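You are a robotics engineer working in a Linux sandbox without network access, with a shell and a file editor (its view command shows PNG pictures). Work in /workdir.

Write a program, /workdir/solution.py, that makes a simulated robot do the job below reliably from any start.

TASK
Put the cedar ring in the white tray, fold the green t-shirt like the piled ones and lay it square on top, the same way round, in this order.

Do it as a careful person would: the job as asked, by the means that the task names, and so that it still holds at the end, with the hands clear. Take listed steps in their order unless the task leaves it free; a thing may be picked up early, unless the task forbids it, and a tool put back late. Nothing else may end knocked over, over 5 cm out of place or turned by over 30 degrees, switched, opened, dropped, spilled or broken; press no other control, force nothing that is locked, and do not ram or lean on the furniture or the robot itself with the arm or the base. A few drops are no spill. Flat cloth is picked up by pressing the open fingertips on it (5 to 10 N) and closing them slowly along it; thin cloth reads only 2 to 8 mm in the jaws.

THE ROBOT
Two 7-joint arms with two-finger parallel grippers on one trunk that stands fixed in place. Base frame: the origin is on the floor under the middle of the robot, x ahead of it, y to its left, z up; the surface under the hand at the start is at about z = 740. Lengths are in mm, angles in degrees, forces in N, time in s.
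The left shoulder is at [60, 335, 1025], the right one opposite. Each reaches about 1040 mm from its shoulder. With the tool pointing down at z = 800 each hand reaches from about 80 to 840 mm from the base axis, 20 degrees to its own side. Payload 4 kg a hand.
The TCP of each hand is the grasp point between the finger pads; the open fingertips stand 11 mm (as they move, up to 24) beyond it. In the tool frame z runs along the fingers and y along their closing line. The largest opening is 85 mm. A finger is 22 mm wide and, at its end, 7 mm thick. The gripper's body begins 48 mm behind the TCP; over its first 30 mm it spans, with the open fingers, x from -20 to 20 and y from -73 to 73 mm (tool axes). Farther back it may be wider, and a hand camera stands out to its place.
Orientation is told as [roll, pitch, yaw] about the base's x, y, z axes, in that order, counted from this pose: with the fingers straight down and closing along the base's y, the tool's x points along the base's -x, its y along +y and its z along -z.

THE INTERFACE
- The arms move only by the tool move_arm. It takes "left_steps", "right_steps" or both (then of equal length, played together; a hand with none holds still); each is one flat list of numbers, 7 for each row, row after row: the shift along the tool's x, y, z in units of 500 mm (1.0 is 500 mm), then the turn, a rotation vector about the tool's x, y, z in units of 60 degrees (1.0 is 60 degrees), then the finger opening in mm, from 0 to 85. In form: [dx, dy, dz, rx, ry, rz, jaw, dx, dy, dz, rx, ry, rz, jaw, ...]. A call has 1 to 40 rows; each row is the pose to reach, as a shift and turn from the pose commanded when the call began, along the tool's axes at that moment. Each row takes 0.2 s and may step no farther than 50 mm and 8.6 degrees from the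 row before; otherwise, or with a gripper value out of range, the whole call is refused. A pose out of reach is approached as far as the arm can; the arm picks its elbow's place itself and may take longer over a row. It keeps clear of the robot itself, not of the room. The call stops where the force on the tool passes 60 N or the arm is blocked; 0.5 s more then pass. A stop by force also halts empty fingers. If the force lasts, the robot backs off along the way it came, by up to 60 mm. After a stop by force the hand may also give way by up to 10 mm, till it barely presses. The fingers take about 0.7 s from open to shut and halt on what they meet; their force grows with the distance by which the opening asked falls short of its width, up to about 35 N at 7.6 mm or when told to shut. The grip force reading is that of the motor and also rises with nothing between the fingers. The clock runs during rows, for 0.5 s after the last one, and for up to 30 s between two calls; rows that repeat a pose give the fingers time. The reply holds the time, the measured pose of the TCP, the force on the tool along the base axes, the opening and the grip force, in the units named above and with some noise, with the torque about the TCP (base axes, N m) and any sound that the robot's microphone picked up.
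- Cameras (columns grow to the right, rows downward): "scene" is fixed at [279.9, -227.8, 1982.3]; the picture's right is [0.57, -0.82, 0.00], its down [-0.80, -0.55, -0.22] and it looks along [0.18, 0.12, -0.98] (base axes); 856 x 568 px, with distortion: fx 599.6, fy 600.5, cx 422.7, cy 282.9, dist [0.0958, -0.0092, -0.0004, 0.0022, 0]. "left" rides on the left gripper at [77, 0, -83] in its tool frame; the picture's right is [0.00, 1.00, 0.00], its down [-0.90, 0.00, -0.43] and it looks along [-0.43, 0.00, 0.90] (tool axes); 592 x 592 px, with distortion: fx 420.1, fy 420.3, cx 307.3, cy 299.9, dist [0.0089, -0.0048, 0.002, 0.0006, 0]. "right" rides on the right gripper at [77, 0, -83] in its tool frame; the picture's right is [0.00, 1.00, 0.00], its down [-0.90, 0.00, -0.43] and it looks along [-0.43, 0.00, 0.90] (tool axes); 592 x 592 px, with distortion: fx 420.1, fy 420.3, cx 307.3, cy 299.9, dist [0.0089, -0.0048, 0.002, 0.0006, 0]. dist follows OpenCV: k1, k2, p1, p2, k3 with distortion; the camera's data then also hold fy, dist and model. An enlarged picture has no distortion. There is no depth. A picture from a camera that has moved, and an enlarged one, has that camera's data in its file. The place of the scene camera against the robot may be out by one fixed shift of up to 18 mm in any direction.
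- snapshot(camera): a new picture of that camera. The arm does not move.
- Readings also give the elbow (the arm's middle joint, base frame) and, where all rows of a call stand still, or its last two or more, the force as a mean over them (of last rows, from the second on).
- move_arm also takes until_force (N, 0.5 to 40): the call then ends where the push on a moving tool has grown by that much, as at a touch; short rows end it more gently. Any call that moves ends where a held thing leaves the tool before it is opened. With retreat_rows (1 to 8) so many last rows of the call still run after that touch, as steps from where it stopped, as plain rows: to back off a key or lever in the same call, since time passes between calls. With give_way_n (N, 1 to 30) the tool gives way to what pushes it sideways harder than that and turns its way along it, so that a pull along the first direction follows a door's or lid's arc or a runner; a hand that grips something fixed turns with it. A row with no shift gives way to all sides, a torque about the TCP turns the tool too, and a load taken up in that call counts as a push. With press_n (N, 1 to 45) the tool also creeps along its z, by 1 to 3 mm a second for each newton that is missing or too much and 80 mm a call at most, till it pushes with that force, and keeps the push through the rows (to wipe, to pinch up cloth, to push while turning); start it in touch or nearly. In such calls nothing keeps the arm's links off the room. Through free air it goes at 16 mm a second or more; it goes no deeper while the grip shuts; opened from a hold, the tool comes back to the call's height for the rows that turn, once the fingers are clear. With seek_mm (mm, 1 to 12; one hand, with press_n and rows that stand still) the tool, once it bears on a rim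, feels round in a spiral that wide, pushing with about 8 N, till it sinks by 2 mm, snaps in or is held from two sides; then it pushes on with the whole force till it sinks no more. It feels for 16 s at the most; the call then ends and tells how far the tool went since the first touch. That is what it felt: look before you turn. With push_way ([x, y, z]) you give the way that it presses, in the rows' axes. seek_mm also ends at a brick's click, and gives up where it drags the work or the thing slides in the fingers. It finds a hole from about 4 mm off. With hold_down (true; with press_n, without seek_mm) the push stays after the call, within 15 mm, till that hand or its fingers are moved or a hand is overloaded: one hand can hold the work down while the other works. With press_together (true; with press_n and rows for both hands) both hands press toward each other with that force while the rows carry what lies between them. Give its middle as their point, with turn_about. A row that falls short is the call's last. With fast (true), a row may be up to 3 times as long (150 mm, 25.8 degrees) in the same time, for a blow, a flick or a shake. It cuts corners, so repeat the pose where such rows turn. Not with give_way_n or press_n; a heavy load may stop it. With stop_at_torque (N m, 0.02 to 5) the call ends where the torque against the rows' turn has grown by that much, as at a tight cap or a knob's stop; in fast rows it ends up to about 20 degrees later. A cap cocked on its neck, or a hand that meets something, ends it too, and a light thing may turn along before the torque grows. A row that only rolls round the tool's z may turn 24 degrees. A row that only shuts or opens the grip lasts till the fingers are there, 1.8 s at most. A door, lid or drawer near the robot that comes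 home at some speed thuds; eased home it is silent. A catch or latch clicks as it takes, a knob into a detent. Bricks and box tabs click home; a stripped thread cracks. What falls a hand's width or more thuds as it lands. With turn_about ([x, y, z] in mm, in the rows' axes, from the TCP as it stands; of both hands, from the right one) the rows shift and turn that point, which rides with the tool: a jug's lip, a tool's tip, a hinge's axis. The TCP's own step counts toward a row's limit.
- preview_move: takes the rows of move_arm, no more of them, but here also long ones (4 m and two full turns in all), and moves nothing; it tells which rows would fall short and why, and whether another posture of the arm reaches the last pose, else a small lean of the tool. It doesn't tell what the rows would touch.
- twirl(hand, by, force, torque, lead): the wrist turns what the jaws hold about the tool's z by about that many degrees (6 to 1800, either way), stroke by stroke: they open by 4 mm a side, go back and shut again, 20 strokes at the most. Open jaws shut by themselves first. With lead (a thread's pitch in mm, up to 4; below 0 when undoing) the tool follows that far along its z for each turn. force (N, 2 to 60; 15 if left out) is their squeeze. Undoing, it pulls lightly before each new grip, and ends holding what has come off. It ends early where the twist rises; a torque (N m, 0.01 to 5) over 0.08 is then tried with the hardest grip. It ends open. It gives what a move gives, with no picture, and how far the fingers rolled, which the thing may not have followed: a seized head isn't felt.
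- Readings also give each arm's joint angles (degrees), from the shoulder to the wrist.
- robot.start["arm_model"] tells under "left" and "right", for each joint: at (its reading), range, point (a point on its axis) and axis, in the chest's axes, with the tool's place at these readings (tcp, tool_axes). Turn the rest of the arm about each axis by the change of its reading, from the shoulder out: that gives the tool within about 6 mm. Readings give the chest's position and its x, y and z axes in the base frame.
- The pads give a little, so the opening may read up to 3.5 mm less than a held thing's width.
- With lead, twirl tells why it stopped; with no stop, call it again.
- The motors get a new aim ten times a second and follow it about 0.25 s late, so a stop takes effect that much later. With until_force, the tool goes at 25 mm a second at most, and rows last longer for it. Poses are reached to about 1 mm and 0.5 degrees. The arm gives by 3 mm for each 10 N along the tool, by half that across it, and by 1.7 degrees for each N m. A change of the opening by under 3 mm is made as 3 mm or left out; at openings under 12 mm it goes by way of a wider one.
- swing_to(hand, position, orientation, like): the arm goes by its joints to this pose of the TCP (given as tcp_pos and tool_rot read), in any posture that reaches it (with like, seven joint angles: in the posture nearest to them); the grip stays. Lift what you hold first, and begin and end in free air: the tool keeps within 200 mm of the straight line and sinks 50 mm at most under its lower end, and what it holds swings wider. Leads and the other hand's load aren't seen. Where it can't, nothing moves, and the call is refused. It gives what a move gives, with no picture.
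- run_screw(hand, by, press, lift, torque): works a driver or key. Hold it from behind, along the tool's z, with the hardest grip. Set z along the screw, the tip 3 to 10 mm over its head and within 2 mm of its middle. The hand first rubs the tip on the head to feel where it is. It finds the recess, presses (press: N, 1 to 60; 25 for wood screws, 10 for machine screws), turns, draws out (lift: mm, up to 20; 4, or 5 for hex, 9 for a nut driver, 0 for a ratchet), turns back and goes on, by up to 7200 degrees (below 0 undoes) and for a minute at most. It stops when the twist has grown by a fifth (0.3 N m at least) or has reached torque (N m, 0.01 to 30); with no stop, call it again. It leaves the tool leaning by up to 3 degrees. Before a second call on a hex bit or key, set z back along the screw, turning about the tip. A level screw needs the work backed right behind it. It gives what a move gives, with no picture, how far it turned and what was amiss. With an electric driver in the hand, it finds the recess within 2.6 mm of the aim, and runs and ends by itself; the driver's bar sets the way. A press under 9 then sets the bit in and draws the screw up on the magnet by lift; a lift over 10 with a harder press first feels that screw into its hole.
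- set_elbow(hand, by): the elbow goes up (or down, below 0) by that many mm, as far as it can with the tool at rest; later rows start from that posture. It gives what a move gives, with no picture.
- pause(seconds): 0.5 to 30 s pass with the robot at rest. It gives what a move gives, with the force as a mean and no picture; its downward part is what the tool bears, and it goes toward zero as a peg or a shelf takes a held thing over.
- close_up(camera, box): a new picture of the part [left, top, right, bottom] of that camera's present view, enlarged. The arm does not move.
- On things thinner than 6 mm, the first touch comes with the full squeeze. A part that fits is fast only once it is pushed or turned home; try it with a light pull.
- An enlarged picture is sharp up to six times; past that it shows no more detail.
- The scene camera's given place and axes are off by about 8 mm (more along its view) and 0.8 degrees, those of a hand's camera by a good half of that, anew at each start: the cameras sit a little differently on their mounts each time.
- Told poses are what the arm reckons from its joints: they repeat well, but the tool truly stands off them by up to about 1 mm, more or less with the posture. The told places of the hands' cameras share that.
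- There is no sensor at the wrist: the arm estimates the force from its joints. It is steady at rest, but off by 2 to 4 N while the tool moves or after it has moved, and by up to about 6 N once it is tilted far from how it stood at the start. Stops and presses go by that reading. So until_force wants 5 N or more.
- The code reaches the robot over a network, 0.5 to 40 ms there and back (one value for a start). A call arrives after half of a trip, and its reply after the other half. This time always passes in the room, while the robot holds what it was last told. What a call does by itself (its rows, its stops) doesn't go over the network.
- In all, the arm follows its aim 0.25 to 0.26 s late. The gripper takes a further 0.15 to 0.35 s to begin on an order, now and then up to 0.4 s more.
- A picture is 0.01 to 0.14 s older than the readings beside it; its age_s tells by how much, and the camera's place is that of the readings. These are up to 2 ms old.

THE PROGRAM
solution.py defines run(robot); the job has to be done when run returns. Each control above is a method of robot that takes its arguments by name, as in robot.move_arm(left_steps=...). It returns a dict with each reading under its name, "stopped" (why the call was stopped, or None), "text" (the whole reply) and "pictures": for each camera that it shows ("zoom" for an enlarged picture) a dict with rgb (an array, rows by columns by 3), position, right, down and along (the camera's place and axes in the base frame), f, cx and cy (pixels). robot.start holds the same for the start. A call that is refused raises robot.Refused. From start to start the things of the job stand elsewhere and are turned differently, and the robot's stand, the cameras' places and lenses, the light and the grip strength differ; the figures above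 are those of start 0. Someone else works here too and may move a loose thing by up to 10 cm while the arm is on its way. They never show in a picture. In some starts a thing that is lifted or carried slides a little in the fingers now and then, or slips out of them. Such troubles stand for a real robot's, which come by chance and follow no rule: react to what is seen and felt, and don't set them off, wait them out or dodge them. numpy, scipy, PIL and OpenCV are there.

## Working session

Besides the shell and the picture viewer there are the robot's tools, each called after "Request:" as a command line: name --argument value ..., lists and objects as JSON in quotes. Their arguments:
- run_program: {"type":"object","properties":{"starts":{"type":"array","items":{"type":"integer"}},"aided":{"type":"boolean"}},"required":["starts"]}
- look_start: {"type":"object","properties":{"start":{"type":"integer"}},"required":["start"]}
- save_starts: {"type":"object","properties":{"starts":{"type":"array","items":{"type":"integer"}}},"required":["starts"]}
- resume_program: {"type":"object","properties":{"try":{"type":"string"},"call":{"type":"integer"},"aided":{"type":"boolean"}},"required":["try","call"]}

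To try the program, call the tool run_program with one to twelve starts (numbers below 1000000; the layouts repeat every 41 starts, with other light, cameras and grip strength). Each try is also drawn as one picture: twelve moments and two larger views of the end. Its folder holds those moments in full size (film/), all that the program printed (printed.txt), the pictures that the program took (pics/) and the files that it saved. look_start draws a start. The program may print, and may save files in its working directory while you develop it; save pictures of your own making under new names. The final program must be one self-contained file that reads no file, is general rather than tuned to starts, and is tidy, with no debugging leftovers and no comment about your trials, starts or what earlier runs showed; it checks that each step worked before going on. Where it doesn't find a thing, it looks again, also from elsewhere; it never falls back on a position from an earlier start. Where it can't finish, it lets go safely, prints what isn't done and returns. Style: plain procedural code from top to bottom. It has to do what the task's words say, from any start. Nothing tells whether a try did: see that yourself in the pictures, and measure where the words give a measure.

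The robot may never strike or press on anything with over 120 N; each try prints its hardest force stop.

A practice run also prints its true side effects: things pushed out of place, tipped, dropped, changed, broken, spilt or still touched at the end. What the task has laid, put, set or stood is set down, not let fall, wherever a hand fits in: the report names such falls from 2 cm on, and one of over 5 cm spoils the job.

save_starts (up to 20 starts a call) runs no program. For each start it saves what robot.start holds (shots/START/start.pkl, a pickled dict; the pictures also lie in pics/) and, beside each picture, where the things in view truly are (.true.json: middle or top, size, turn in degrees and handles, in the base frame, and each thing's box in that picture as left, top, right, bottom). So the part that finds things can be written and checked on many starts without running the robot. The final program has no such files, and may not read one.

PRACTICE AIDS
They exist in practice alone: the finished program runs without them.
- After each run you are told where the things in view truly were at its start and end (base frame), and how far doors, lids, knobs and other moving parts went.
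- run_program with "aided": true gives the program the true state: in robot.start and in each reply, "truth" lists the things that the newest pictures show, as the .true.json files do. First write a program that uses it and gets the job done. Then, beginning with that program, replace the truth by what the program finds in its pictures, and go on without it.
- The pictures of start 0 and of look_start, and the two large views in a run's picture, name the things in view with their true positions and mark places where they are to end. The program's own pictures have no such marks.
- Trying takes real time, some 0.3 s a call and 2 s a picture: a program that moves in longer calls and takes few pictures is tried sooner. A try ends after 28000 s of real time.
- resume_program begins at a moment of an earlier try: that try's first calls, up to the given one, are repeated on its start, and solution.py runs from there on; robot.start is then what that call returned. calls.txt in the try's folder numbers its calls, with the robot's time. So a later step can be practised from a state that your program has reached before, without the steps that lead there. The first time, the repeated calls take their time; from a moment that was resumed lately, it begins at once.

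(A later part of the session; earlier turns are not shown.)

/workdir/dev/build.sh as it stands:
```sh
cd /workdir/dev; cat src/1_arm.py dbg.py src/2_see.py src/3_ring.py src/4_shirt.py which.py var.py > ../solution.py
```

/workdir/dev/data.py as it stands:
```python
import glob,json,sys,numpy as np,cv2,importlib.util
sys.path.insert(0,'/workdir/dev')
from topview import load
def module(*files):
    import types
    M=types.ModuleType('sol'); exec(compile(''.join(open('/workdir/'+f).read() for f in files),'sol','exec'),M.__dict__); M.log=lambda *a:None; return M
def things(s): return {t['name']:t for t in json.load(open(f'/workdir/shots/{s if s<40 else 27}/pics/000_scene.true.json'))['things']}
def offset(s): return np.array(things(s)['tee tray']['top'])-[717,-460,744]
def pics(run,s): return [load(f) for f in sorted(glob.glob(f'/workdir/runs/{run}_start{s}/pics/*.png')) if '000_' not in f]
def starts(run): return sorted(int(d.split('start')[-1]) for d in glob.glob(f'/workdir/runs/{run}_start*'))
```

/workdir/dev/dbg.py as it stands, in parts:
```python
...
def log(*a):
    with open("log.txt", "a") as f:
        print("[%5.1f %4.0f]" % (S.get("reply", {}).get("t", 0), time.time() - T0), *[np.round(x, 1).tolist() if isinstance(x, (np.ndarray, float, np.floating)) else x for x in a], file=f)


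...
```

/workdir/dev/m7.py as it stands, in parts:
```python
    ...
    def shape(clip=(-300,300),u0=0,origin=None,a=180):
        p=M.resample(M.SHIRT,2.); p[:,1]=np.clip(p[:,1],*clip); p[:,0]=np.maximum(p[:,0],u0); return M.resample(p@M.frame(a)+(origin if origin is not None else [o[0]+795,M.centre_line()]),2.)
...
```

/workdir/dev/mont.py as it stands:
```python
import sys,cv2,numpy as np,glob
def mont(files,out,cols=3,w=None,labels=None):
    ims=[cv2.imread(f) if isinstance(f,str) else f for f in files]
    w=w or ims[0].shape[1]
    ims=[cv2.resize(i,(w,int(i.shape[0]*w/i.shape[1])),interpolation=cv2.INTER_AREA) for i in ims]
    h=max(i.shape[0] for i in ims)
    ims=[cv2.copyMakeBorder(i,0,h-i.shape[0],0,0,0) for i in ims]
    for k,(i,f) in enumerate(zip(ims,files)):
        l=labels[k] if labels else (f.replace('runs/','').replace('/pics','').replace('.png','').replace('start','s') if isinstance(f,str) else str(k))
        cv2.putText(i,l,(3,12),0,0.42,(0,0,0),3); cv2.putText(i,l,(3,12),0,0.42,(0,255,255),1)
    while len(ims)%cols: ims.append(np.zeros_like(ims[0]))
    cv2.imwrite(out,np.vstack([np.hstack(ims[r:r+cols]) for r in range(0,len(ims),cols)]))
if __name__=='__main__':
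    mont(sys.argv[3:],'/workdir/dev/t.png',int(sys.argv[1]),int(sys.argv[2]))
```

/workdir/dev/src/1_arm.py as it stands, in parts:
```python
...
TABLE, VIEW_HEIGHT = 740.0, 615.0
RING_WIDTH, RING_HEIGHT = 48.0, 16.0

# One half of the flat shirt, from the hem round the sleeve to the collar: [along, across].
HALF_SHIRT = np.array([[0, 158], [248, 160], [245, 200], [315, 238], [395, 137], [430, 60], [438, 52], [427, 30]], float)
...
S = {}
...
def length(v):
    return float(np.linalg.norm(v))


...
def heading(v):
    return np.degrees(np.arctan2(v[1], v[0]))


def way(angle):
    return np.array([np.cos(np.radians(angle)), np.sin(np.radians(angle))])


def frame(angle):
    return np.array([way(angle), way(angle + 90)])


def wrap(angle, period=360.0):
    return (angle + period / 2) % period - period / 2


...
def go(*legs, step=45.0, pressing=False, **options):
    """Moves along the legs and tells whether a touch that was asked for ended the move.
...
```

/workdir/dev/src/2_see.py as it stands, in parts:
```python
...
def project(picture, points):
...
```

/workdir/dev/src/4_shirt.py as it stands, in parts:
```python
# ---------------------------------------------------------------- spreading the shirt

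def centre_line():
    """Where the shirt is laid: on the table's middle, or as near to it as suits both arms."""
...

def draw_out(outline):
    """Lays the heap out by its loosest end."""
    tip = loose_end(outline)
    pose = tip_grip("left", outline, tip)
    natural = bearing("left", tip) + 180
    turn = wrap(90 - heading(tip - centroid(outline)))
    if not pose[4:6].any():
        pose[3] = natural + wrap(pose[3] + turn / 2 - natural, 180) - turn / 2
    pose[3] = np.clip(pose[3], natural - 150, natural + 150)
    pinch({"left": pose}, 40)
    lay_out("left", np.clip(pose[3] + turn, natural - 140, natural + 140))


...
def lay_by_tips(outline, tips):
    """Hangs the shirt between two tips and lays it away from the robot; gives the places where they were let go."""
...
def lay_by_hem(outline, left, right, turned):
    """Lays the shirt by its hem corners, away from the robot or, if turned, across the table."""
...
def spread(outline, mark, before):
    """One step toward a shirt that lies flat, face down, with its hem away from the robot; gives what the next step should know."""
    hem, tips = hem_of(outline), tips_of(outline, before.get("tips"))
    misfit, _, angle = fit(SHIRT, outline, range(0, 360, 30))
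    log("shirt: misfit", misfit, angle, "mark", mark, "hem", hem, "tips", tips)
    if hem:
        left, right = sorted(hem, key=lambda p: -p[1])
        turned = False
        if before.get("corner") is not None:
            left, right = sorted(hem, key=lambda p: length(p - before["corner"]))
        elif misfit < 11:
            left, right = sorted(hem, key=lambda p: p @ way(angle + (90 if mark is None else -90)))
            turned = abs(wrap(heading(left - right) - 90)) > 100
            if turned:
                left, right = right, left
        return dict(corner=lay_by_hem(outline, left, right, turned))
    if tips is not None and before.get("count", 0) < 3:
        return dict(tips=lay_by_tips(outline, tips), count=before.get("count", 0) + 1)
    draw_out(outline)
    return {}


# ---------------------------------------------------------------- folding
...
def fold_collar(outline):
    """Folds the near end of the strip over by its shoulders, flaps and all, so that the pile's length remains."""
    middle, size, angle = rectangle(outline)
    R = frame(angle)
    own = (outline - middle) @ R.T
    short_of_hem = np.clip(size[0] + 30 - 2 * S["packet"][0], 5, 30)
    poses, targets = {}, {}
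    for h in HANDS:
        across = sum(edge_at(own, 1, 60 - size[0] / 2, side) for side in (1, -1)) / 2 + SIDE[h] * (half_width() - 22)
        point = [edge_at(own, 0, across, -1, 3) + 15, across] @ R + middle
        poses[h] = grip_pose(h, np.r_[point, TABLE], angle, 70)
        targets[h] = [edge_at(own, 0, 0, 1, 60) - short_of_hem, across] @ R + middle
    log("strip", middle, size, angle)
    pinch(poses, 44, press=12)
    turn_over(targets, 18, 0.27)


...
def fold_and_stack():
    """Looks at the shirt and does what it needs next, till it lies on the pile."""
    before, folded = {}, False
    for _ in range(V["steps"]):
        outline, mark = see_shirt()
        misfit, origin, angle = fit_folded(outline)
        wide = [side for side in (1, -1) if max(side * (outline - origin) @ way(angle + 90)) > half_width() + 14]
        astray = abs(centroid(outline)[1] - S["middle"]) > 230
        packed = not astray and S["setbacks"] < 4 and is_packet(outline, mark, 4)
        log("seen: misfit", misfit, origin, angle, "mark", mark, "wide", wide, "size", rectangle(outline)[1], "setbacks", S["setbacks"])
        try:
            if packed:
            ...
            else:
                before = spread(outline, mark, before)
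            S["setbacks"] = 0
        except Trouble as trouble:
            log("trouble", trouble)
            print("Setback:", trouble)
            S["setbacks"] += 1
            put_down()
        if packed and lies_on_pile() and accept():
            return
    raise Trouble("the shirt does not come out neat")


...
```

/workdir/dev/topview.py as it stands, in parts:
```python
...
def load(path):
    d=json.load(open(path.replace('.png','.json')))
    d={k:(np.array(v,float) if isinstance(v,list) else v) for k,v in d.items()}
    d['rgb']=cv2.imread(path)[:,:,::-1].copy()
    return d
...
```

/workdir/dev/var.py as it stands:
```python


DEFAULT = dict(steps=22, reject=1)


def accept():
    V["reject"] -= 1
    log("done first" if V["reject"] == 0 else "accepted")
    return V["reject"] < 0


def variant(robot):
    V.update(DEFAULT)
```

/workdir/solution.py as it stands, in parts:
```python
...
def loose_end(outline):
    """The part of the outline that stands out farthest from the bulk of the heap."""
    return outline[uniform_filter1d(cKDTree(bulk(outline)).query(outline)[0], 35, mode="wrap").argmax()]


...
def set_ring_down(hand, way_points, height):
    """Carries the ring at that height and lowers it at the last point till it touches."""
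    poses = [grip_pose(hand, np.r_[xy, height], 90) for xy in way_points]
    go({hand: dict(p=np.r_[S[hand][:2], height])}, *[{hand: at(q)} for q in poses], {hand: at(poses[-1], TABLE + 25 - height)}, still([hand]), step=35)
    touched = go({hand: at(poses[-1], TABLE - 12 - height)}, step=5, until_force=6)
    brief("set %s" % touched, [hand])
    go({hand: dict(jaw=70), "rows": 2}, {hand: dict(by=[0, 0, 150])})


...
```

```bash
cd /workdir/dev; cat mkres.py; cat rec.py; cat seq.py; cat pp.py; cat neck.py
```

```text
"""mkres.py RUN START 'python body' -> solution.py that resumes with that start's knowledge"""
import sys,re,subprocess
run,s,body=sys.argv[1:4]
L=open(f'/workdir/runs/{run}_start{s}/log.txt').read()
t=re.search(r'\] table (\S+) (\S+) (\S+)',L).groups(); e=re.search(r'error (\[.*?\])',L).group(1)
top=re.search(r'pile top (\S+)',L).group(1); p=re.findall(r'\] pile (\[.*?\]) (\[.*?\]) (\S+)',L)[-1]
subprocess.run(['sh','/workdir/dev/build.sh'])
open('/workdir/solution.py','a').write(f'''

def variant(robot):
    V.update(DEFAULT)
    S.update({{"front": {t[0]}, "back": {t[1]}, "middle": {t[2]}, "left error": np.array({e}), "pile top": {top}, "ring done": True}})
    S["pile"] = dict(middle=np.array({p[0]}), size=np.array({p[1]}), angle={p[2]})
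    for h in HANDS:
        S[h][6] = min(opening(h), 85)


def peek():
    log_truth(S["robot"].snapshot(camera="scene"))


def job():
'''+''.join('    '+l+'\n' for l in body.split('\n')))
"""rec.py RUNS width cols [starts] [skip]: spreading steps; red = true hem corners, blue = cuffs, white = pinches"""
from data import *
from mont import mont
import re
M=module('dev/src/1_arm.py','dev/src/2_see.py'); ims=[];ls=[]; skip=int(sys.argv[5]) if len(sys.argv)>5 else 0
for run in sys.argv[1].split(','):
  for s in (map(int,sys.argv[4].split(',')) if len(sys.argv)>4 and sys.argv[4]!='-' else starts(run)):
    L=open(f'/workdir/runs/{run}_start{s}/log.txt').read().split('\n'); off=offset(s%41)
    P=[f for f in sorted(glob.glob(f'/workdir/runs/{run}_start{s}/pics/*_left.png')+glob.glob(f'/workdir/runs/{run}_start{s}/pics/*_right.png')) if '000_' not in f]
    P=[f for f in P if abs(json.load(open(f[:-4]+'.json'))['position'][2]-1160)>6 or json.load(open(f[:-4]+'.json'))['along'][2]>-.99]
    n=0
    for i,l in enumerate(L):
        if '] shirt: misfit' not in l: continue
        n+=1
        if n<=skip: continue
        pl=[m for m in L[:i] if ' tee ' in m][-1]; k=int(re.search(r'pic (\d+)',pl)[1]); C=np.array(eval(re.search(r'tee (\[\[.*?\]\])',pl)[1]))
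        nxt=[]
        for m in L[i+1:]:
            if '] seen' in m: break
            nxt.append(m)
        T=[eval(x)[:2] for m in nxt if '] touch' in m for x in re.findall(r'\|\w (\[.*?\])',m)]; j=' '.join(nxt)
        kind='hem' if '] laid' in j else 'draw' if '] drawn' in j else 'tips' if '] taut' in j else ''
        p=load(P[k-1]); c=np.array([580+off[0],off[1]-15]); t=np.linspace(300,-300,300); G=np.dstack(np.meshgrid(t,t,indexing='ij'))+c
        im=cv2.remap(p['rgb'],*M.project(p,np.dstack([G,np.full((300,300),745)])),cv2.INTER_LINEAR)[...,::-1].copy()
        px=lambda q:(int(150-(q[1]-c[1])/2),int(150-(q[0]-c[0])/2))
        for q,col in zip(C,[(0,0,255)]*2+[(255,80,0)]*2): cv2.circle(im,px(q),5,col,-1)
        for q in T: cv2.circle(im,px(q),9,(255,255,255),2)
        ims.append(im); ls.append(f'{s}.{n} {kind}'+('!' if 'trouble the cl' in j or 'stopped' in j else ''))
mont(ims,'t.png',int(sys.argv[3]),int(sys.argv[2]),ls); print(len(ims))
"""seq.py RUN [starts]: the steps of each try in one line"""
import sys,re,glob
from data import starts
for s in (sys.argv[2].split(',') if len(sys.argv)>2 else starts(sys.argv[1])):
    L=open(f'/workdir/runs/{sys.argv[1]}_start{s}/log.txt').read().split('\n'); out=[]; on=False
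    for l in L:
        t=re.sub(r'^\[[^\]]*\] ','',l)
        if t.startswith('seen'):
            on=True; m=re.search(r'misfit (\S+).*size \[(\S+), (\S+)\]',t); out.append('\n   ' if len(out)<0 else '| %.0f'%float(m[1])+(' %.0fx%.0f'%(float(m[2]),float(m[3])) if min(float(m[2]),float(m[3]))<225 and float(m[1])<11 or max(float(m[2]),float(m[3]))<260 and len(out)>2 else ''))
        elif t.startswith('side'): out.append('S'+t.split()[1])
        elif t.startswith('strip'): out.append('COLLAR')
        elif t.startswith('packet'): out.append('STACK')
        elif t.startswith('drawn'): out.append('draw')
        elif t.startswith('laid'): out.append('hem')
        elif t.startswith('taut'): out.append('hang')
        elif t.startswith('result'): out.append(t)
        elif t.startswith('trouble'): out.append('!'+re.sub(r'stopped in |; the comm.*|the ','',t[8:])[:48])
        elif t.startswith('done') or t.startswith('back off'): out.append(t[:40])
    print(s,' '.join(out).replace('hang hem','hem').replace('hang','tips'))
"""pp.py RUNS [starts]: strip, packet on the table, packet on the pile"""
from data import *
from mont import mont
M=module('dev/src/1_arm.py','dev/src/2_see.py'); ims=[];ls=[]
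for run in sys.argv[1].split(','):
  for s in (map(int,sys.argv[2].split(',')) if len(sys.argv)>2 else starts(run)):
    off=offset(s%41); got=[]; strip=None
    for p in pics(run,s)[10:]:
        if p['position'][2]<1250 or p['right'][1]>-.9 : continue
        pile=p['position'][1]-off[1]>350
        p['camera']='left'; M.S.clear(); z=(782 if pile else 740)+20; o=M.shirt_in(p,z)
        if o is None: continue
        c,size,a=M.rectangle(o); r=140
        if 380<size[0]<470 and size[1]<215 and not got: r=240
        elif size.max()>270 or M.area(o)<.75*size.prod(): continue
        t=np.linspace(r,-r,200); G=np.dstack(np.meshgrid(t,t,indexing='ij'))+c
        pic=cv2.remap(p['rgb'],*M.project(p,np.dstack([G,np.full((200,200),z)])),cv2.INTER_CUBIC)[...,::-1].astype(np.float32)
        pic=np.clip(pic*125/np.median(pic[70:130,70:130,1]),0,255).astype(np.uint8)
        if r>200: strip=pic
        else: got.append(pic)
    blank=np.zeros((200,200,3),np.uint8)
    ims+=[blank if strip is None else strip]+(got+[blank]*2)[:2]; ls+=[f'{run}:{s}','table','pile']
mont(ims,'t.png',9,170,ls)
"""neck.py RUNS: true sideways offset of the neck, at each stage of folding"""
import sys,re,numpy as np
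from data import starts
for run in sys.argv[1].split(','):
  for s in starts(run):
    L=open(f'/workdir/runs/{run}_start{s}/log.txt').read().split('\n'); out=[]
    for i,l in enumerate(L):
        if ' tee ' in l: neck=np.array(eval(re.search(r'neck (\[.*?\])',l)[1])); top=float(re.search(r'top (\S+)',l)[1]); own=np.array(eval(re.search(r'tee (\[\[.*?\]\])',l)[1]))
        def off(c,a): return (neck[:2]-c)@[-np.sin(np.radians(a)),np.cos(np.radians(a))]
        m=re.search(r'seen: misfit (\S+) (\[.*?\]) (\S+)',l)
        if m and any(k in L[i+1] for k in('] side','] strip')): out.append('%+.0f'%-off(np.array(eval(m[2])),float(m[3])))
        m=re.search(r'\] (strip|packet) (\[.*?\]) (\[.*?\]) (\S+)',l)
        if m and m[1]=='strip': out.append('strip%+.0f'%off(np.array(eval(m[2])),float(m[4])))
        m=re.search(r'\] pile (\[.*?\]) (\[.*?\]) (\S+)',l)
        if m: pile=np.array(eval(m[1]))
        m=re.search(r'\] result (\[.*?\]) (\[.*?\]) (\S+)',l)
        if m: out.append('PILE%+.0f z%.0f top%.0f |'%(off(pile+eval(m[1]),float(m[3])+1),neck[2]-782,top-782))
    print(run,s,*out)
```

```bash
cd /workdir/dev; python seq.py 026; python rec.py 026 200 8 9,14 2
```

```text
0 | 18 draw | 21 tips | 18 hem | 6 S1 | 6 S-1 | 6 441x174 COLLAR | 15 207x184 STACK result [3.0, -4.3] [219.2, 184.8] 1.7 done first | 14 243x201 draw | 18 draw | 21 tips | 17 tips | 17 hem | 7 hem | 18 hem | 7 S1 | 6 S-1 | 5 442x180 COLLAR | 15 221x183 STACK result [-3.9, -1.6] [220.6, 179.2] -0.8 done
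2 | 18 draw | 20 tips | 19 tips | 19 hem | 8 S1 | 8 S-1 | 5 439x187 COLLAR | 15 212x190 STACK result [1.2, 1.8] [218.7, 188.1] -0.5 done first | 16 240x211 draw | 19 draw | 20 tips | 18 hem | 17 hem | 7 hem | 19 hem | 6 S1 | 7 S-1 | 7 436x171 COLLAR | 16 225x173 STACK result [0.3, 5.2] [227.2, 172.0] -3.0 done
3 | 18 draw | 22 tips | 18 hem | 6 S1 | 7 S-1 | 4 441x177 COLLAR | 14 211x186 STACK result [3.3, -5.6] [217.1, 176.2] -1.3 done first | 14 240x194 draw | 18 draw | 20 tips | 18 tips | 14 tips | 18 draw | 21 tips | 18 tips | 18 hem | 12 hem | 10 hem | 19 hem | 10 S1 !a pose is out of reach | 10 S1 | 10 S-1 !shirt does not come out neat
4 | 18 draw | 22 tips | 18 hem | 8 S1 | 6 S-1 | 4 436x184 COLLAR | 15 224x190 STACK result [-0.4, 6.9] [226.4, 185.3] 1.8 done first | 16 247x204 draw | 19 draw | 19 tips | 20 tips | 20 hem | 9 S1 | 6 S-1 | 7 435x195 COLLAR | 15 226x192 STACK result [3.1, 6.7] [226.2, 183.6] -3.5 done
6 | 18 draw | 20 tips | 18 hem | 7 S1 | 8 S-1 | 8 442x173 COLLAR | 15 207x181 STACK result [2.3, 5.0] [208.1, 175.4] -1.8 done first | 14 231x199 draw | 17 258x190 draw | 20 tips | 17 tips | 18 hem | 12 hem | 8 hem | 19 hem | 7 S1 | 7 S-1 | 5 438x178 COLLAR | 14 219x182 STACK result [-2.7, -1.6] [216.2, 183.0] -2.4 done
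7 | 18 draw | 18 tips | 18 hem | 6 S1 | 7 S-1 | 5 434x181 COLLAR | 15 222x188 STACK result [5.2, 4.8] [236.4, 186.8] -4.1 done first | 15 259x207 draw | 17 187x252 draw | 21 tips | 16 tips | 18 hem | 18 hem | 9 S1 | 8 S-1 | 6 442x177 COLLAR | 15 218x181 STACK result [5.0, 4.0] [220.1, 181.2] -0.9 done
8 | 19 draw | 22 tips | 18 hem | 9 S1 | 12 draw | 19 238x229 draw | 20 tips | 20 tips | 15 tips | 17 hem | 8 S1 | 9 S-1 | 7 425x177 COLLAR | 15 220x183 STACK result [5.5, -0.8] [223.8, 173.1] -2.6 done first | 15 242x196 draw | 18 draw | 21 tips | 16 tips | 17 hem | 8 !row 2 (right hand): held thing left tool draw | 21 tips | 16 tips !shirt does not come out neat
9 | 18 draw | 20 tips | 18 hem | 7 S1 | 5 S-1 | 4 448x184 COLLAR | 15 220x192 STACK result [-5.1, -1.9] [219.6, 191.7] -3.3 done first | 15 240x217 draw | 18 draw | 22 !cloth is not in fingers | 22 tips | 18 tips | 15 hem | 18 hem | 15 hem | 13 hem | 14 hem | 14 hem | 14 hem | 13 hem | 13 hem | 14 hem !shirt does not come out neat
11 | 18 draw | 22 tips | 18 hem | 6 S1 | 5 S-1 | 5 440x181 COLLAR | 14 229x185 STACK result [-4.9, 3.5] [222.3, 182.0] -0.9 done first | 16 245x206 draw | 17 draw | 19 tips | 19 tips | 14 hem | 10 hem | 17 hem | 6 S1 | 4 S-1 | 5 447x179 COLLAR | 15 222x185 STACK result [-3.7, 5.5] [219.3, 182.3] 0.5 done
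13 | 18 draw | 21 tips | 16 hem | 7 S1 | 6 S-1 | 4 437x186 COLLAR | 14 223x191 STACK result [2.0, 0.4] [226.6, 185.5] -0.1 done first | 15 244x203 draw | 18 draw | 19 tips | 16 tips | 18 hem | 6 hem | 16 hem | 6 S1 | 4 S-1 | 4 440x186 COLLAR | 14 223x192 STACK result [-0.8, -2.7] [217.5, 187.7] -1.9 done
14 | 18 draw | 20 tips | 18 hem | 7 S1 | 4 S-1 | 5 443x185 COLLAR | 14 222x184 STACK result [2.3, -4.9] [222.7, 186.8] -4.0 done first | 15 243x210 draw | 19 draw | 19 tips | 20 tips | 20 tips | 19 hem | 15 hem | 16 hem | 16 hem | 15 hem | 15 hem | 15 hem | 15 hem | 15 hem | 15 hem !shirt does not come out neat
23 | 18 draw | 22 tips | 18 hem | 7 S1 | 6 S-1 | 5 444x179 COLLAR | 15 220x190 STACK result [5.1, 2.6] [233.8, 186.2] -1.8 done first | 15 256x207 draw | 19 draw | 20 tips | 17 tips | 17 hem | 12 hem | 8 S1 | 6 S-1 | 4 440x186 COLLAR | 14 230x187 draw | 18 tips | 20 hem | 7 hem | 17 hem | 7 S1 !shirt does not come out neat
30
```

View /workdir/dev/t.png

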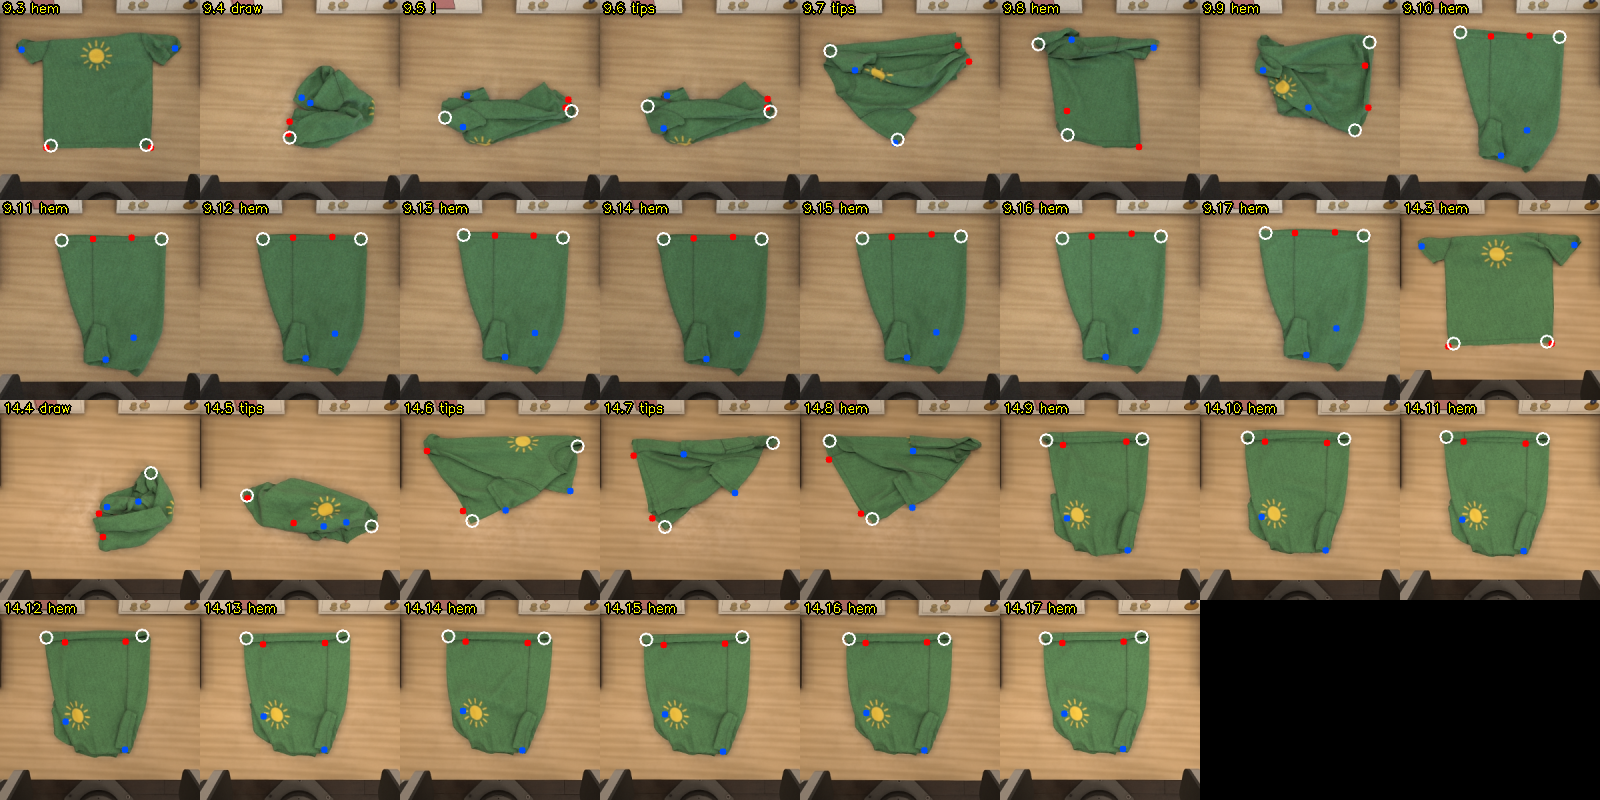

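```bash
cd /workdir/dev; python neck.py 025,026; python pp.py 026; grep -h "tee" ../runs/026_start13/log.txt | sed -n '12,22p' | cut -c1-330; ls ../runs/026_start13; python - <<'E'
import json,glob
f=sorted(glob.glob('/workdir/shots/13/pics/*scene*.true.json'))
print(f)
for g in json.load(open(f[0])) if f else []:
    if 'shirt' in g['name']: print(g)
E
```

```text
025 0 -11 -13 -10 -9 strip-10 PILE-9 z1 top40 |
025 2 +7 -5 -2 strip-5 PILE+10 z1 top42 |
025 3 -5 -9 -4 strip-7 PILE-4 z16 top46 |
025 4 +6 +3 +3 strip+1 PILE-5 z1 top43 |
025 6 +0 +4 +3 strip+12 PILE+3 z26 top49 |
025 7 -8 -5 -7 strip-6
025 8 -0 -8 -7 strip-7 PILE-8 z1 top46 |
025 9 -6 -5 -0 strip-1 PILE-8 z1 top42 |
025 11 -13 -10 -6 strip-5 PILE-3 z1 top41 |
025 13 -10 -4 +2 strip+1 PILE-1 z1 top41 |
025 14 -14 -16 -9 strip-9 PILE-1 z1 top44 |
025 23 -4 -4 -1 strip-3 PILE+0 z16 top48 |
026 0 -9 -17 -6 strip-10 PILE-17 z3 top50 | -7 -23 -11 strip-22 PILE-28 z1 top37 |
026 2 +2 -3 +1 strip-1 PILE-0 z1 top54 | -3 -3 -3 strip-5 PILE-18 z1 top42 |
026 3 -8 -11 -9 strip-9 PILE+1 z2 top50 | -25 -24 -24
026 4 -10 -3 -3 strip-4 PILE-4 z1 top45 | +18 +20 +13 strip+10 PILE+12 z1 top38 |
026 6 -11 -14 -11 strip-10 PILE-11 z28 top52 | +4 -4 -5 strip-8 PILE-20 z1 top38 |
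026 7 -7 -9 -12 strip-14 PILE-20 z1 top42 | -10 -11 -5 strip-5 PILE-13 z14 top49 |
026 8 -6 -1 -6 -1 strip-1 PILE-10 z1 top47 |
026 9 -11 -7 -2 strip-4 PILE-15 z1 top50 |
026 11 -10 -9 -2 strip-3 PILE-11 z1 top40 | -17 -10 -3 strip-1 PILE-1 z3 top43 |
026 13 +8 +6 +3 strip+2 PILE-10 z1 top39 | +1 +6 +4 strip+4 PILE+6 z1 top40 |
026 14 -7 -2 +5 strip+7 PILE+12 z8 top42 |
026 23 -2 -2 +2 strip+5 PILE+1 z1 top55 | +18 +12 +14 strip+14 -11
[ 78.2  125]   pic 12 tee [[489, 0, 741], [561, 9, 741], [617, -94, 741], [513, 81, 741]] neck [652.0, -18.0, 745.0] open 0.2 top 851.0 corners [[666, -40], [497, 104], [467, 55], [616, -113]]
[ 80.0  128]   pic 13 tee [[489, 0, 741], [561, 9, 741], [617, -94, 741], [513, 81, 741]] neck [652.0, -18.0, 745.0] open 0.2 top 851.0 corners [[666, -40], [497, 104], [467, 55], [616, -113]]
[ 90.3  146]   pic 14 tee [[489, 0, 741], [561, 9, 741], [617, -94, 741], [513, 81, 741]] neck [652.0, -18.0, 745.0] open 0.2 top 851.0 corners [[666, -40], [497, 104], [467, 55], [616, -113]]
[ 93.6  151]   pic 15 tee [[489, 0, 741], [561, 9, 741], [617, -94, 741], [513, 81, 741]] neck [652.0, -18.0, 745.0] open 0.2 top 851.0 corners [[666, -40], [497, 104], [467, 55], [616, -113]]
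[121.5  436]   pic 16 tee [[573, 27, 741], [500, 74, 795], [545, -212, 750], [493, 125, 741]] neck [583.0, 8.0, 758.0] open 0.3 top 806.0 corners [[602, 62], [468, 157], [499, -218], [560, -237]]
[145.0  670]   pic 17 tee [[405, 132, 743], [442, -182, 750], [744, -213, 743], [729, 233, 752]] neck [799.0, 36.0, 742.0] open 0.9 top 770.0 corners [[762, -210], [724, 244], [405, 132], [442, -182]]
[170.6  842]   pic 18 tee [[781, 146, 757], [778, -153, 755], [475, -212, 745], [441, 139, 767]] neck [374.0, 10.0, 744.0] open 0.9 top 767.0 corners [[789, 150], [439, 194], [459, -215], [786, -153]]
[194.3 1032]   pic 19 tee [[787, 140, 756], [784, -36, 755], [484, 20, 747], [442, 137, 766]] neck [375.0, 9.0, 743.0] open 0.7 top 782.0 corners [[794, 144], [441, 193], [362, -42], [795, -100]]
[214.5 1190]   pic 20 tee [[781, 15, 758], [787, -26, 754], [489, 24, 747], [443, 11, 745]] neck [376.0, 14.0, 743.0] open 0.5 top 781.0 corners [[801, 86], [400, 98], [364, -36], [799, -91]]
[236.0 1403]   pic 21 tee [[778, 19, 750], [782, -22, 751], [716, 7, 762], [762, 2, 768]] neck [822.0, -11.0, 742.0] open 0.3 top 779.0 corners [[823, 73], [614, 92], [605, -86], [804, -85]]
[239.4 1407]   pic 22 tee [[778, 19, 750], [782, -22, 751], [716, 7, 762], [762, 2, 768]] neck [822.0, -11.0, 742.0] open 0.3 top 779.0 corners [[823, 73], [614, 92], [605, -86], [804, -85]]
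calls.txt
film
film.png
log.txt
pics
printed.txt
solution.py
['/workdir/shots/13/pics/000_scene.true.json']Traceback (most recent call last):
  File "<stdin>", line 5, in <module>
TypeError: string indices must be integers, not 'str'
```

View /workdir/dev/t.png

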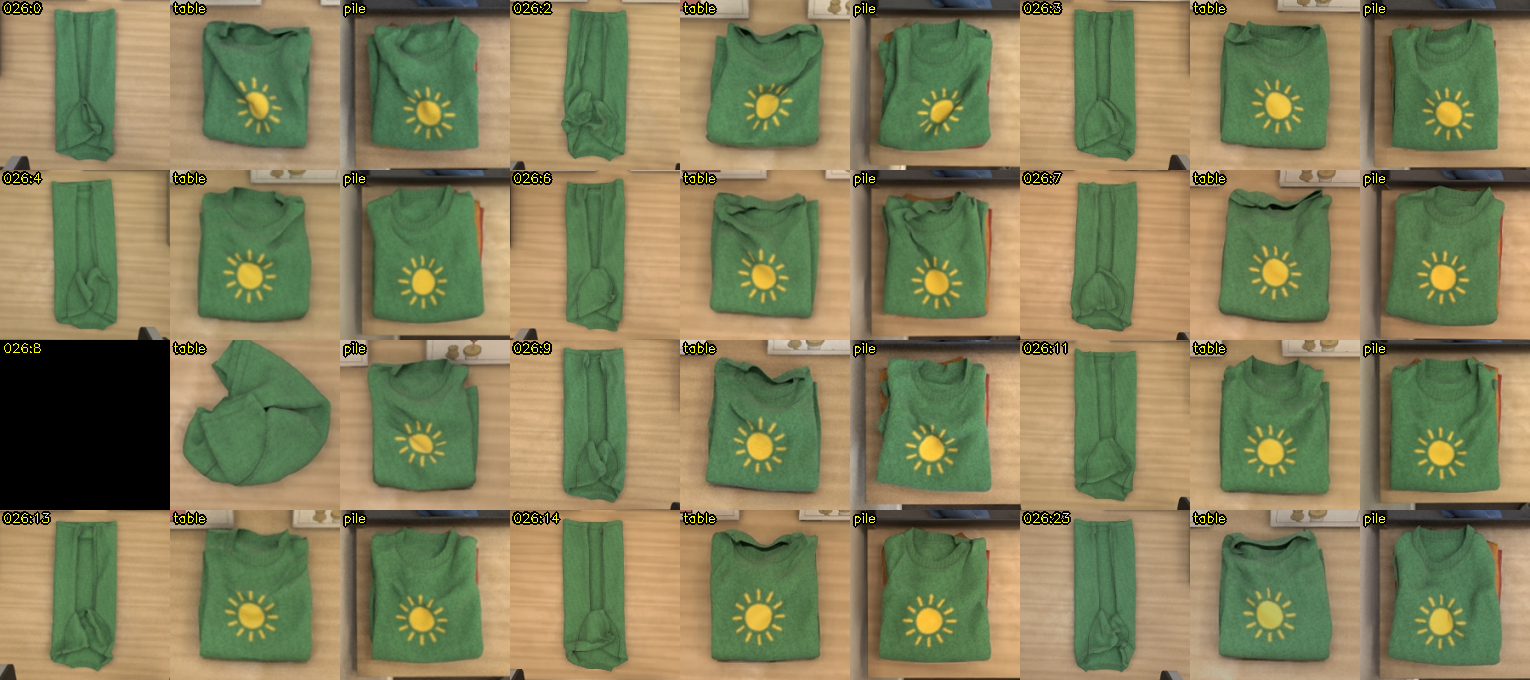

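```bash
cd /workdir/dev; cat > sl.py <<'E'
"""sl.py RUNS [starts]: collar end of the shirt before the first side fold, after it, after the second; packet on pile"""
from data import *
from mont import mont
import re
M=module('dev/src/1_arm.py','dev/src/2_see.py'); ims=[];ls=[]
for run in sys.argv[1].split(','):
  for s in (map(int,sys.argv[2].split(',')) if len(sys.argv)>2 and sys.argv[2]!='-' else starts(run)):
    L=open(f'/workdir/runs/{run}_start{s}/log.txt').read().split('\n'); off=offset(s%41)
    P=[f for f in sorted(glob.glob(f'/workdir/runs/{run}_start{s}/pics/*_left.png')+glob.glob(f'/workdir/runs/{run}_start{s}/pics/*_right.png')) if '000_' not in f]
    P=[f for f in P if abs(json.load(open(f[:-4]+'.json'))['position'][2]-1160)>6 or json.load(open(f[:-4]+'.json'))['along'][2]>-.99]
    idx=[i for i,l in enumerate(L) if '] side' in l or '] strip' in l]
    k=[j for j,i in enumerate(idx) if '] strip' in L[i]]
    if not k: continue
    for i in idx[max(k[0]-2,0):k[0]+1]:
        pl=[m for m in L[:i] if ' pic ' in m][-1]; n=int(re.search(r'pic (\d+)',pl)[1])
        m=re.search(r'seen: misfit (\S+) (\[.*?\]) (\S+)',L[i-1]); o=np.array(eval(m[2])); a=float(m[3])
        p=load(P[n-1]); G=np.dstack(np.meshgrid(np.linspace(190,470,168),np.linspace(-260,260,312),indexing='ij'))@M.frame(a)+o
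        pic=cv2.remap(p['rgb'],*M.project(p,np.dstack([G,np.full(G.shape[:2],750)])),cv2.INTER_CUBIC)[...,::-1].astype(np.float32)
        pic=np.clip(pic*130/np.median(pic[20:100,130:180,1]),0,255).astype(np.uint8)
        t=re.search(r'top (\S+)',pl)
        ims.append(pic); ls.append(f'{run}:{s} top {float(t[1])-740:.0f}' if t else f'{run}:{s}')
mont(ims,'t.png',6,int(sys.argv[3]) if len(sys.argv)>3 else 312,ls)
E
python sl.py 026
```

```text
(no output)
```

View /workdir/dev/t.png

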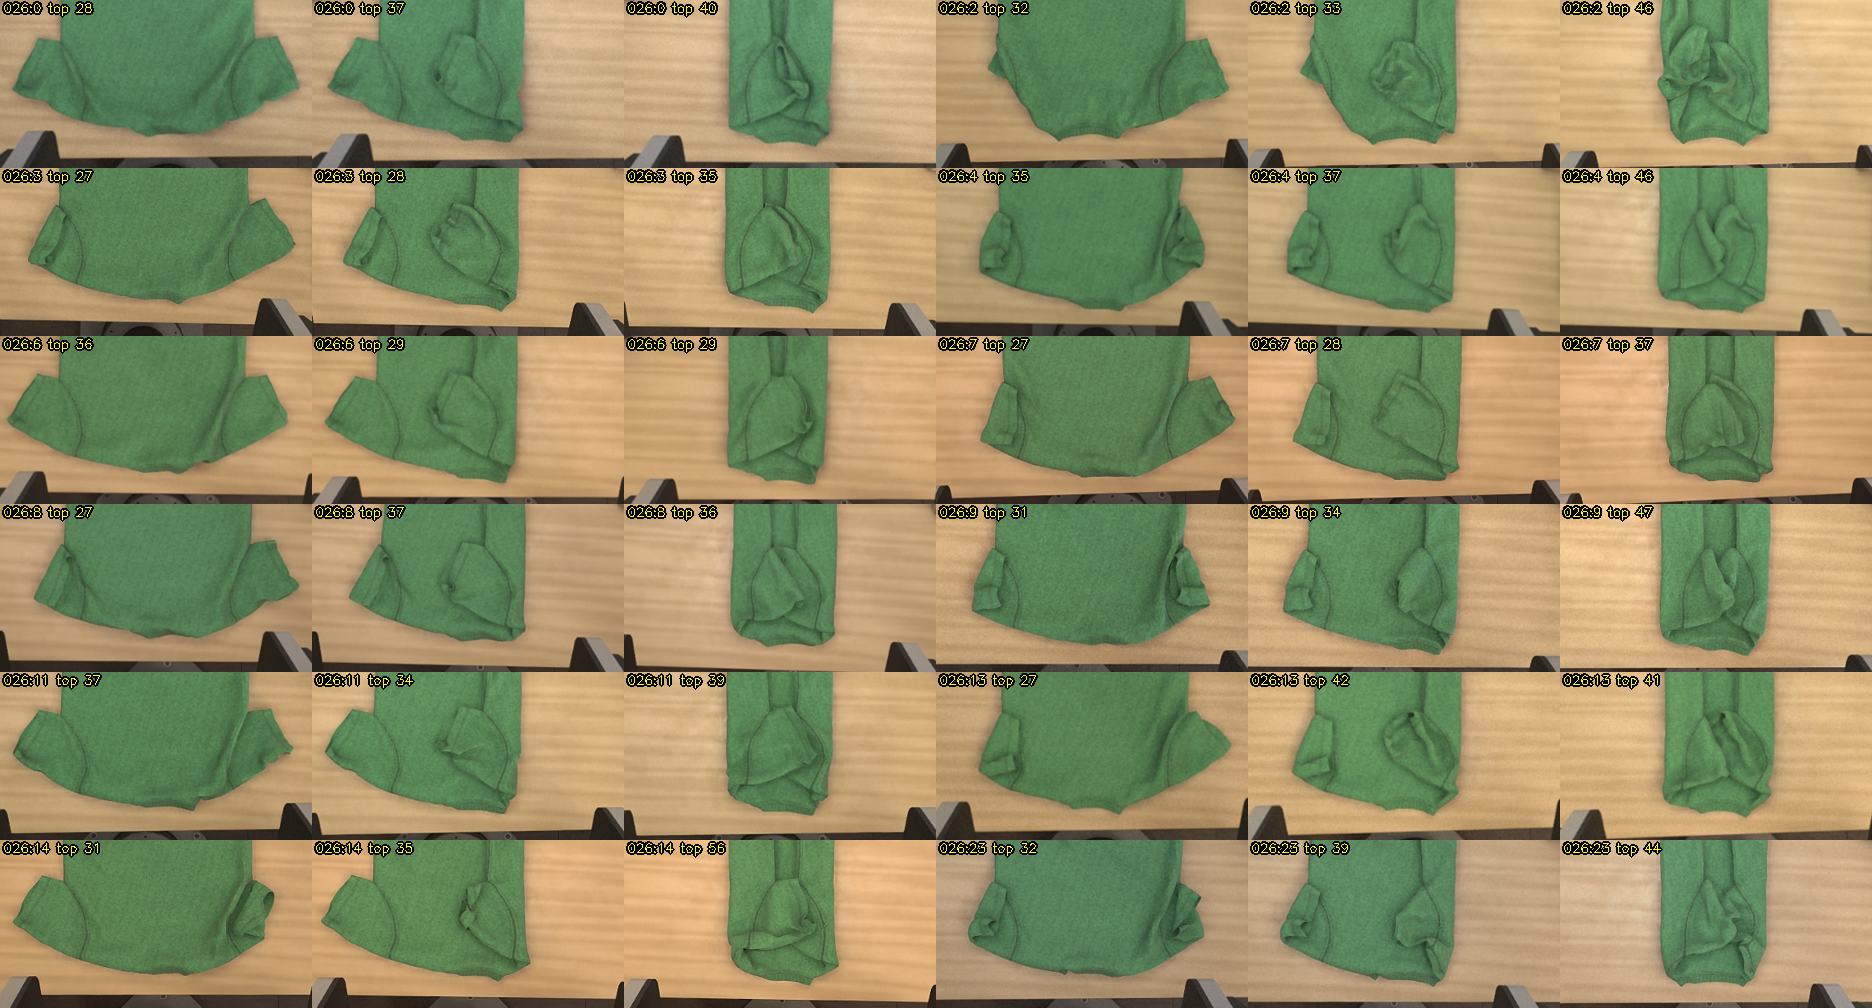

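```bash
cd /workdir/dev; cp -r src src_026; python - <<'E'
p='src/4_shirt.py'; s=open(p).read()
def rep(a,b):
    global s
    assert s.count(a)==1,a
    s=s.replace(a,b)
rep('''def draw_out(outline):
    """Lays the heap out by its loosest end."""
    tip = loose_end(outline)
    pose''','''def draw_out(outline, tip):
    """Lays the shirt out by one of its tips."""
    pose''')
rep('''    if hem:
        left, right = sorted(hem, key=lambda p: -p[1])
        turned = False
        if before.get("corner") is not None:
            left, right = sorted(hem, key=lambda p: length(p - before["corner"]))
        elif misfit < 11:
            left, right = sorted(hem, key=lambda p: p @ way(angle + (90 if mark is None else -90)))
            turned = abs(wrap(heading(left - right) - 90)) > 100
            if turned:
                left, right = right, left
        return dict(corner=lay_by_hem(outline, left, right, turned))
    if tips is not None and before.get("count", 0) < 3:
        return dict(tips=lay_by_tips(outline, tips), count=before.get("count", 0) + 1)
    draw_out(outline)
    return {}
''','''    by_hem, by_tips = before.get("by_hem", 0) * (misfit >= 11), before.get("by_tips", 0)
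    if hem and by_hem < 2:
        left, right = sorted(hem, key=lambda p: -p[1])
        turned = False
        if before.get("corner") is not None:
            left, right = sorted(hem, key=lambda p: length(p - before["corner"]))
        elif misfit < 11:
            left, right = sorted(hem, key=lambda p: p @ way(angle + (90 if mark is None else -90)))
            turned = abs(wrap(heading(left - right) - 90)) > 100
            if turned:
                left, right = right, left
        return dict(corner=lay_by_hem(outline, left, right, turned), by_hem=by_hem + (not turned))
    if hem:
        draw_out(outline, outline[cdist(outline, hem).min(1).argmax()])
    elif tips is not None and by_tips < 3:
        return dict(tips=lay_by_tips(outline, tips), by_tips=by_tips + 1)
    else:
        draw_out(outline, loose_end(outline))
    return {}
''')
rep('size[0] + 30 - 2 * S["packet"][0], 5, 30)','size[0] + 22 - 2 * S["packet"][0], 5, 22)')
rep('V["steps"]','MOST_STEPS')
open(p,'w').write(s)
p='src/1_arm.py'; s=open(p).read()
rep('RING_WIDTH, RING_HEIGHT = 48.0, 16.0\n','RING_WIDTH, RING_HEIGHT = 48.0, 16.0\nMOST_STEPS = 40\n')
open(p,'w').write(s)
E
cat > final.py <<'E'
"""final.py: src without the debugging lines -> ../solution.py"""
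import re,ast
s=''.join(open(f'/workdir/dev/src/{n}.py').read() for n in ('1_arm','2_see','3_ring','4_shirt'))
s=s.replace('\n# ------','\n\n# ------').replace(' and accept()','').replace('touched = go(','go(')
s=''.join(l for l in s.splitlines(True) if not re.match(r'\s*(log|brief|log_truth|variant|peek)\(',l))
s=re.sub(r'\n+(# -{20,} [^\n]*)\n+',r'\n\n\n\1\n\n',s).rstrip()+'\n'
ast.parse(s); open('/workdir/solution.py','w').write(s); print(len(s.splitlines()),'lines')
E
sed -i 's/steps=22, reject=1/reject=0/' var.py; python final.py; python -m pyflakes ../solution.py 2>&1 | head; grep -n "log\b\|brief\|V\[" ../solution.py; cat m7.py; awk '{print length}' ../solution.py | sort -n | tail -5
```

```text
983 lines
python3.13: No module named pyflakes
346:    logs = np.log(cv2.GaussianBlur(rgb.astype(np.float32), (0, 0), 1.0) + 4)
import pickle,os
from data import *
from mock import Mock
REF=module('solution.py')
def real(run,s,k):
    REF.S.clear(); p=[p for p in pics(run,s) if p['position'][2]>1250][k]; p['camera']='left'
    return REF.shirt_in(p)-offset(s)[:2]
heapA,heapB,cone,tee=real('011',1,1),real('011',7,1),real('009',13,0),real('009',13,1)
for s in map(int,sys.argv[1:]):
    M=module('solution.py'); st=pickle.load(open(f'/workdir/shots/{s}/start.pkl','rb')); o=offset(s); print(s,o)
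    M.log=lambda *a: print('    LOG',*a) if a[0] in('trouble',) else None
    r=Mock(M,st); o2=o[:2]
    def survey():
        for h in M.HANDS[::-1]: M.swing(h,M.rest_pose(h))
        M.look_down('left',(420,50)); [M.look_down('left',o2+[508,4],y) for y in (90.,180.)]
        M.S.update(front=335+o[0],back=833+o[0],middle=o[1]-17,spot=np.array([o[0]+420,-150+o[1]/2])); r.grip=48
    M.survey=survey
    rings=iter([o+[485,455,782]]*2+[np.array([o[0]+420,-150+o[1]/2,740])]*2+[o+[690,-460,744]])
    M.ring_in=lambda p:next(rings)
    M.tray_in=lambda p:dict(middle=o2+[717,-460],size=np.array([220,290]),angle=0)
    def pile_in(p): r.grip=8; M.S['pile top']=782; return dict(middle=o2+[482,460],size=np.array([211,175]),angle=1)
    M.pile_in=pile_in
    def shape(clip=(-300,300),u0=0,origin=None,a=180):
        p=M.resample(M.SHIRT,2.); p[:,1]=np.clip(p[:,1],*clip); p[:,0]=np.maximum(p[:,0],u0); return M.resample(p@M.frame(a)+(origin if origin is not None else [o[0]+795,M.centre_line()]),2.)
    def seq():
        yield (heapB if s in (0,7,8,9,14) else heapA)+o2,None
        yield cone+o2,None
        yield tee+o2,None
        yield shape(),np.zeros(2)
        side=1 if o[1]>=0 else -1
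        yield shape(origin=[o[0]+570,-side*35],a=90*side),None
        yield shape(),None
        yield shape((-300,95)),None
        yield shape((-95,95)),None
        yield M.resample(np.array([[-112,-93],[112,-93],[112,93],[-112,93.]])+[o[0]+700,M.centre_line()],2.),np.array([o[0]+650,M.centre_line()])
    it=seq()
    def see(): M.look_down('left',[M.S['front']+150,M.S['middle']]); return next(it)
    M.see_shirt=see; M.lies_on_pile=lambda:M.look_down('left',M.S['pile']['middle']) is not None; M.accept=lambda:True
    M.run(r); print('  time',round(r.t),r.n)
150
151
153
154
166
```

```bash
cd /workdir/dev; cat > lint.py <<'E'
import ast
t=ast.parse(open('/workdir/solution.py').read())
loads={n.id for n in ast.walk(t) if isinstance(n,ast.Name) and isinstance(n.ctx,ast.Load)}
for f in t.body:
    if isinstance(f,ast.FunctionDef):
        if f.name not in loads and f.name!='run': print('unused function',f.name)
        l={n.id for n in ast.walk(f) if isinstance(n,ast.Name) and isinstance(n.ctx,ast.Load)}
        st={n.id for n in ast.walk(f) if isinstance(n,ast.Name) and isinstance(n.ctx,ast.Store)}|{a.arg for a in f.args.args}
        if st-l-{'_'}: print(f.name,st-l-{'_'})
    if isinstance(f,ast.Assign):
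        for n in ast.walk(f):
            if isinstance(n,ast.Name) and isinstance(n.ctx,ast.Store) and n.id not in loads: print('unused',n.id)
E
python lint.py; python m7.py 13 3 6 8 2>&1 | tail -20
```

```text
13 [0. 0. 0.]
  time 265 97
3 [-100.  100.    0.]
  time 264 97
6 [-50. -50.   0.]
  time 263 97
8 [ 50. 150.   0.]
  time 264 96
```

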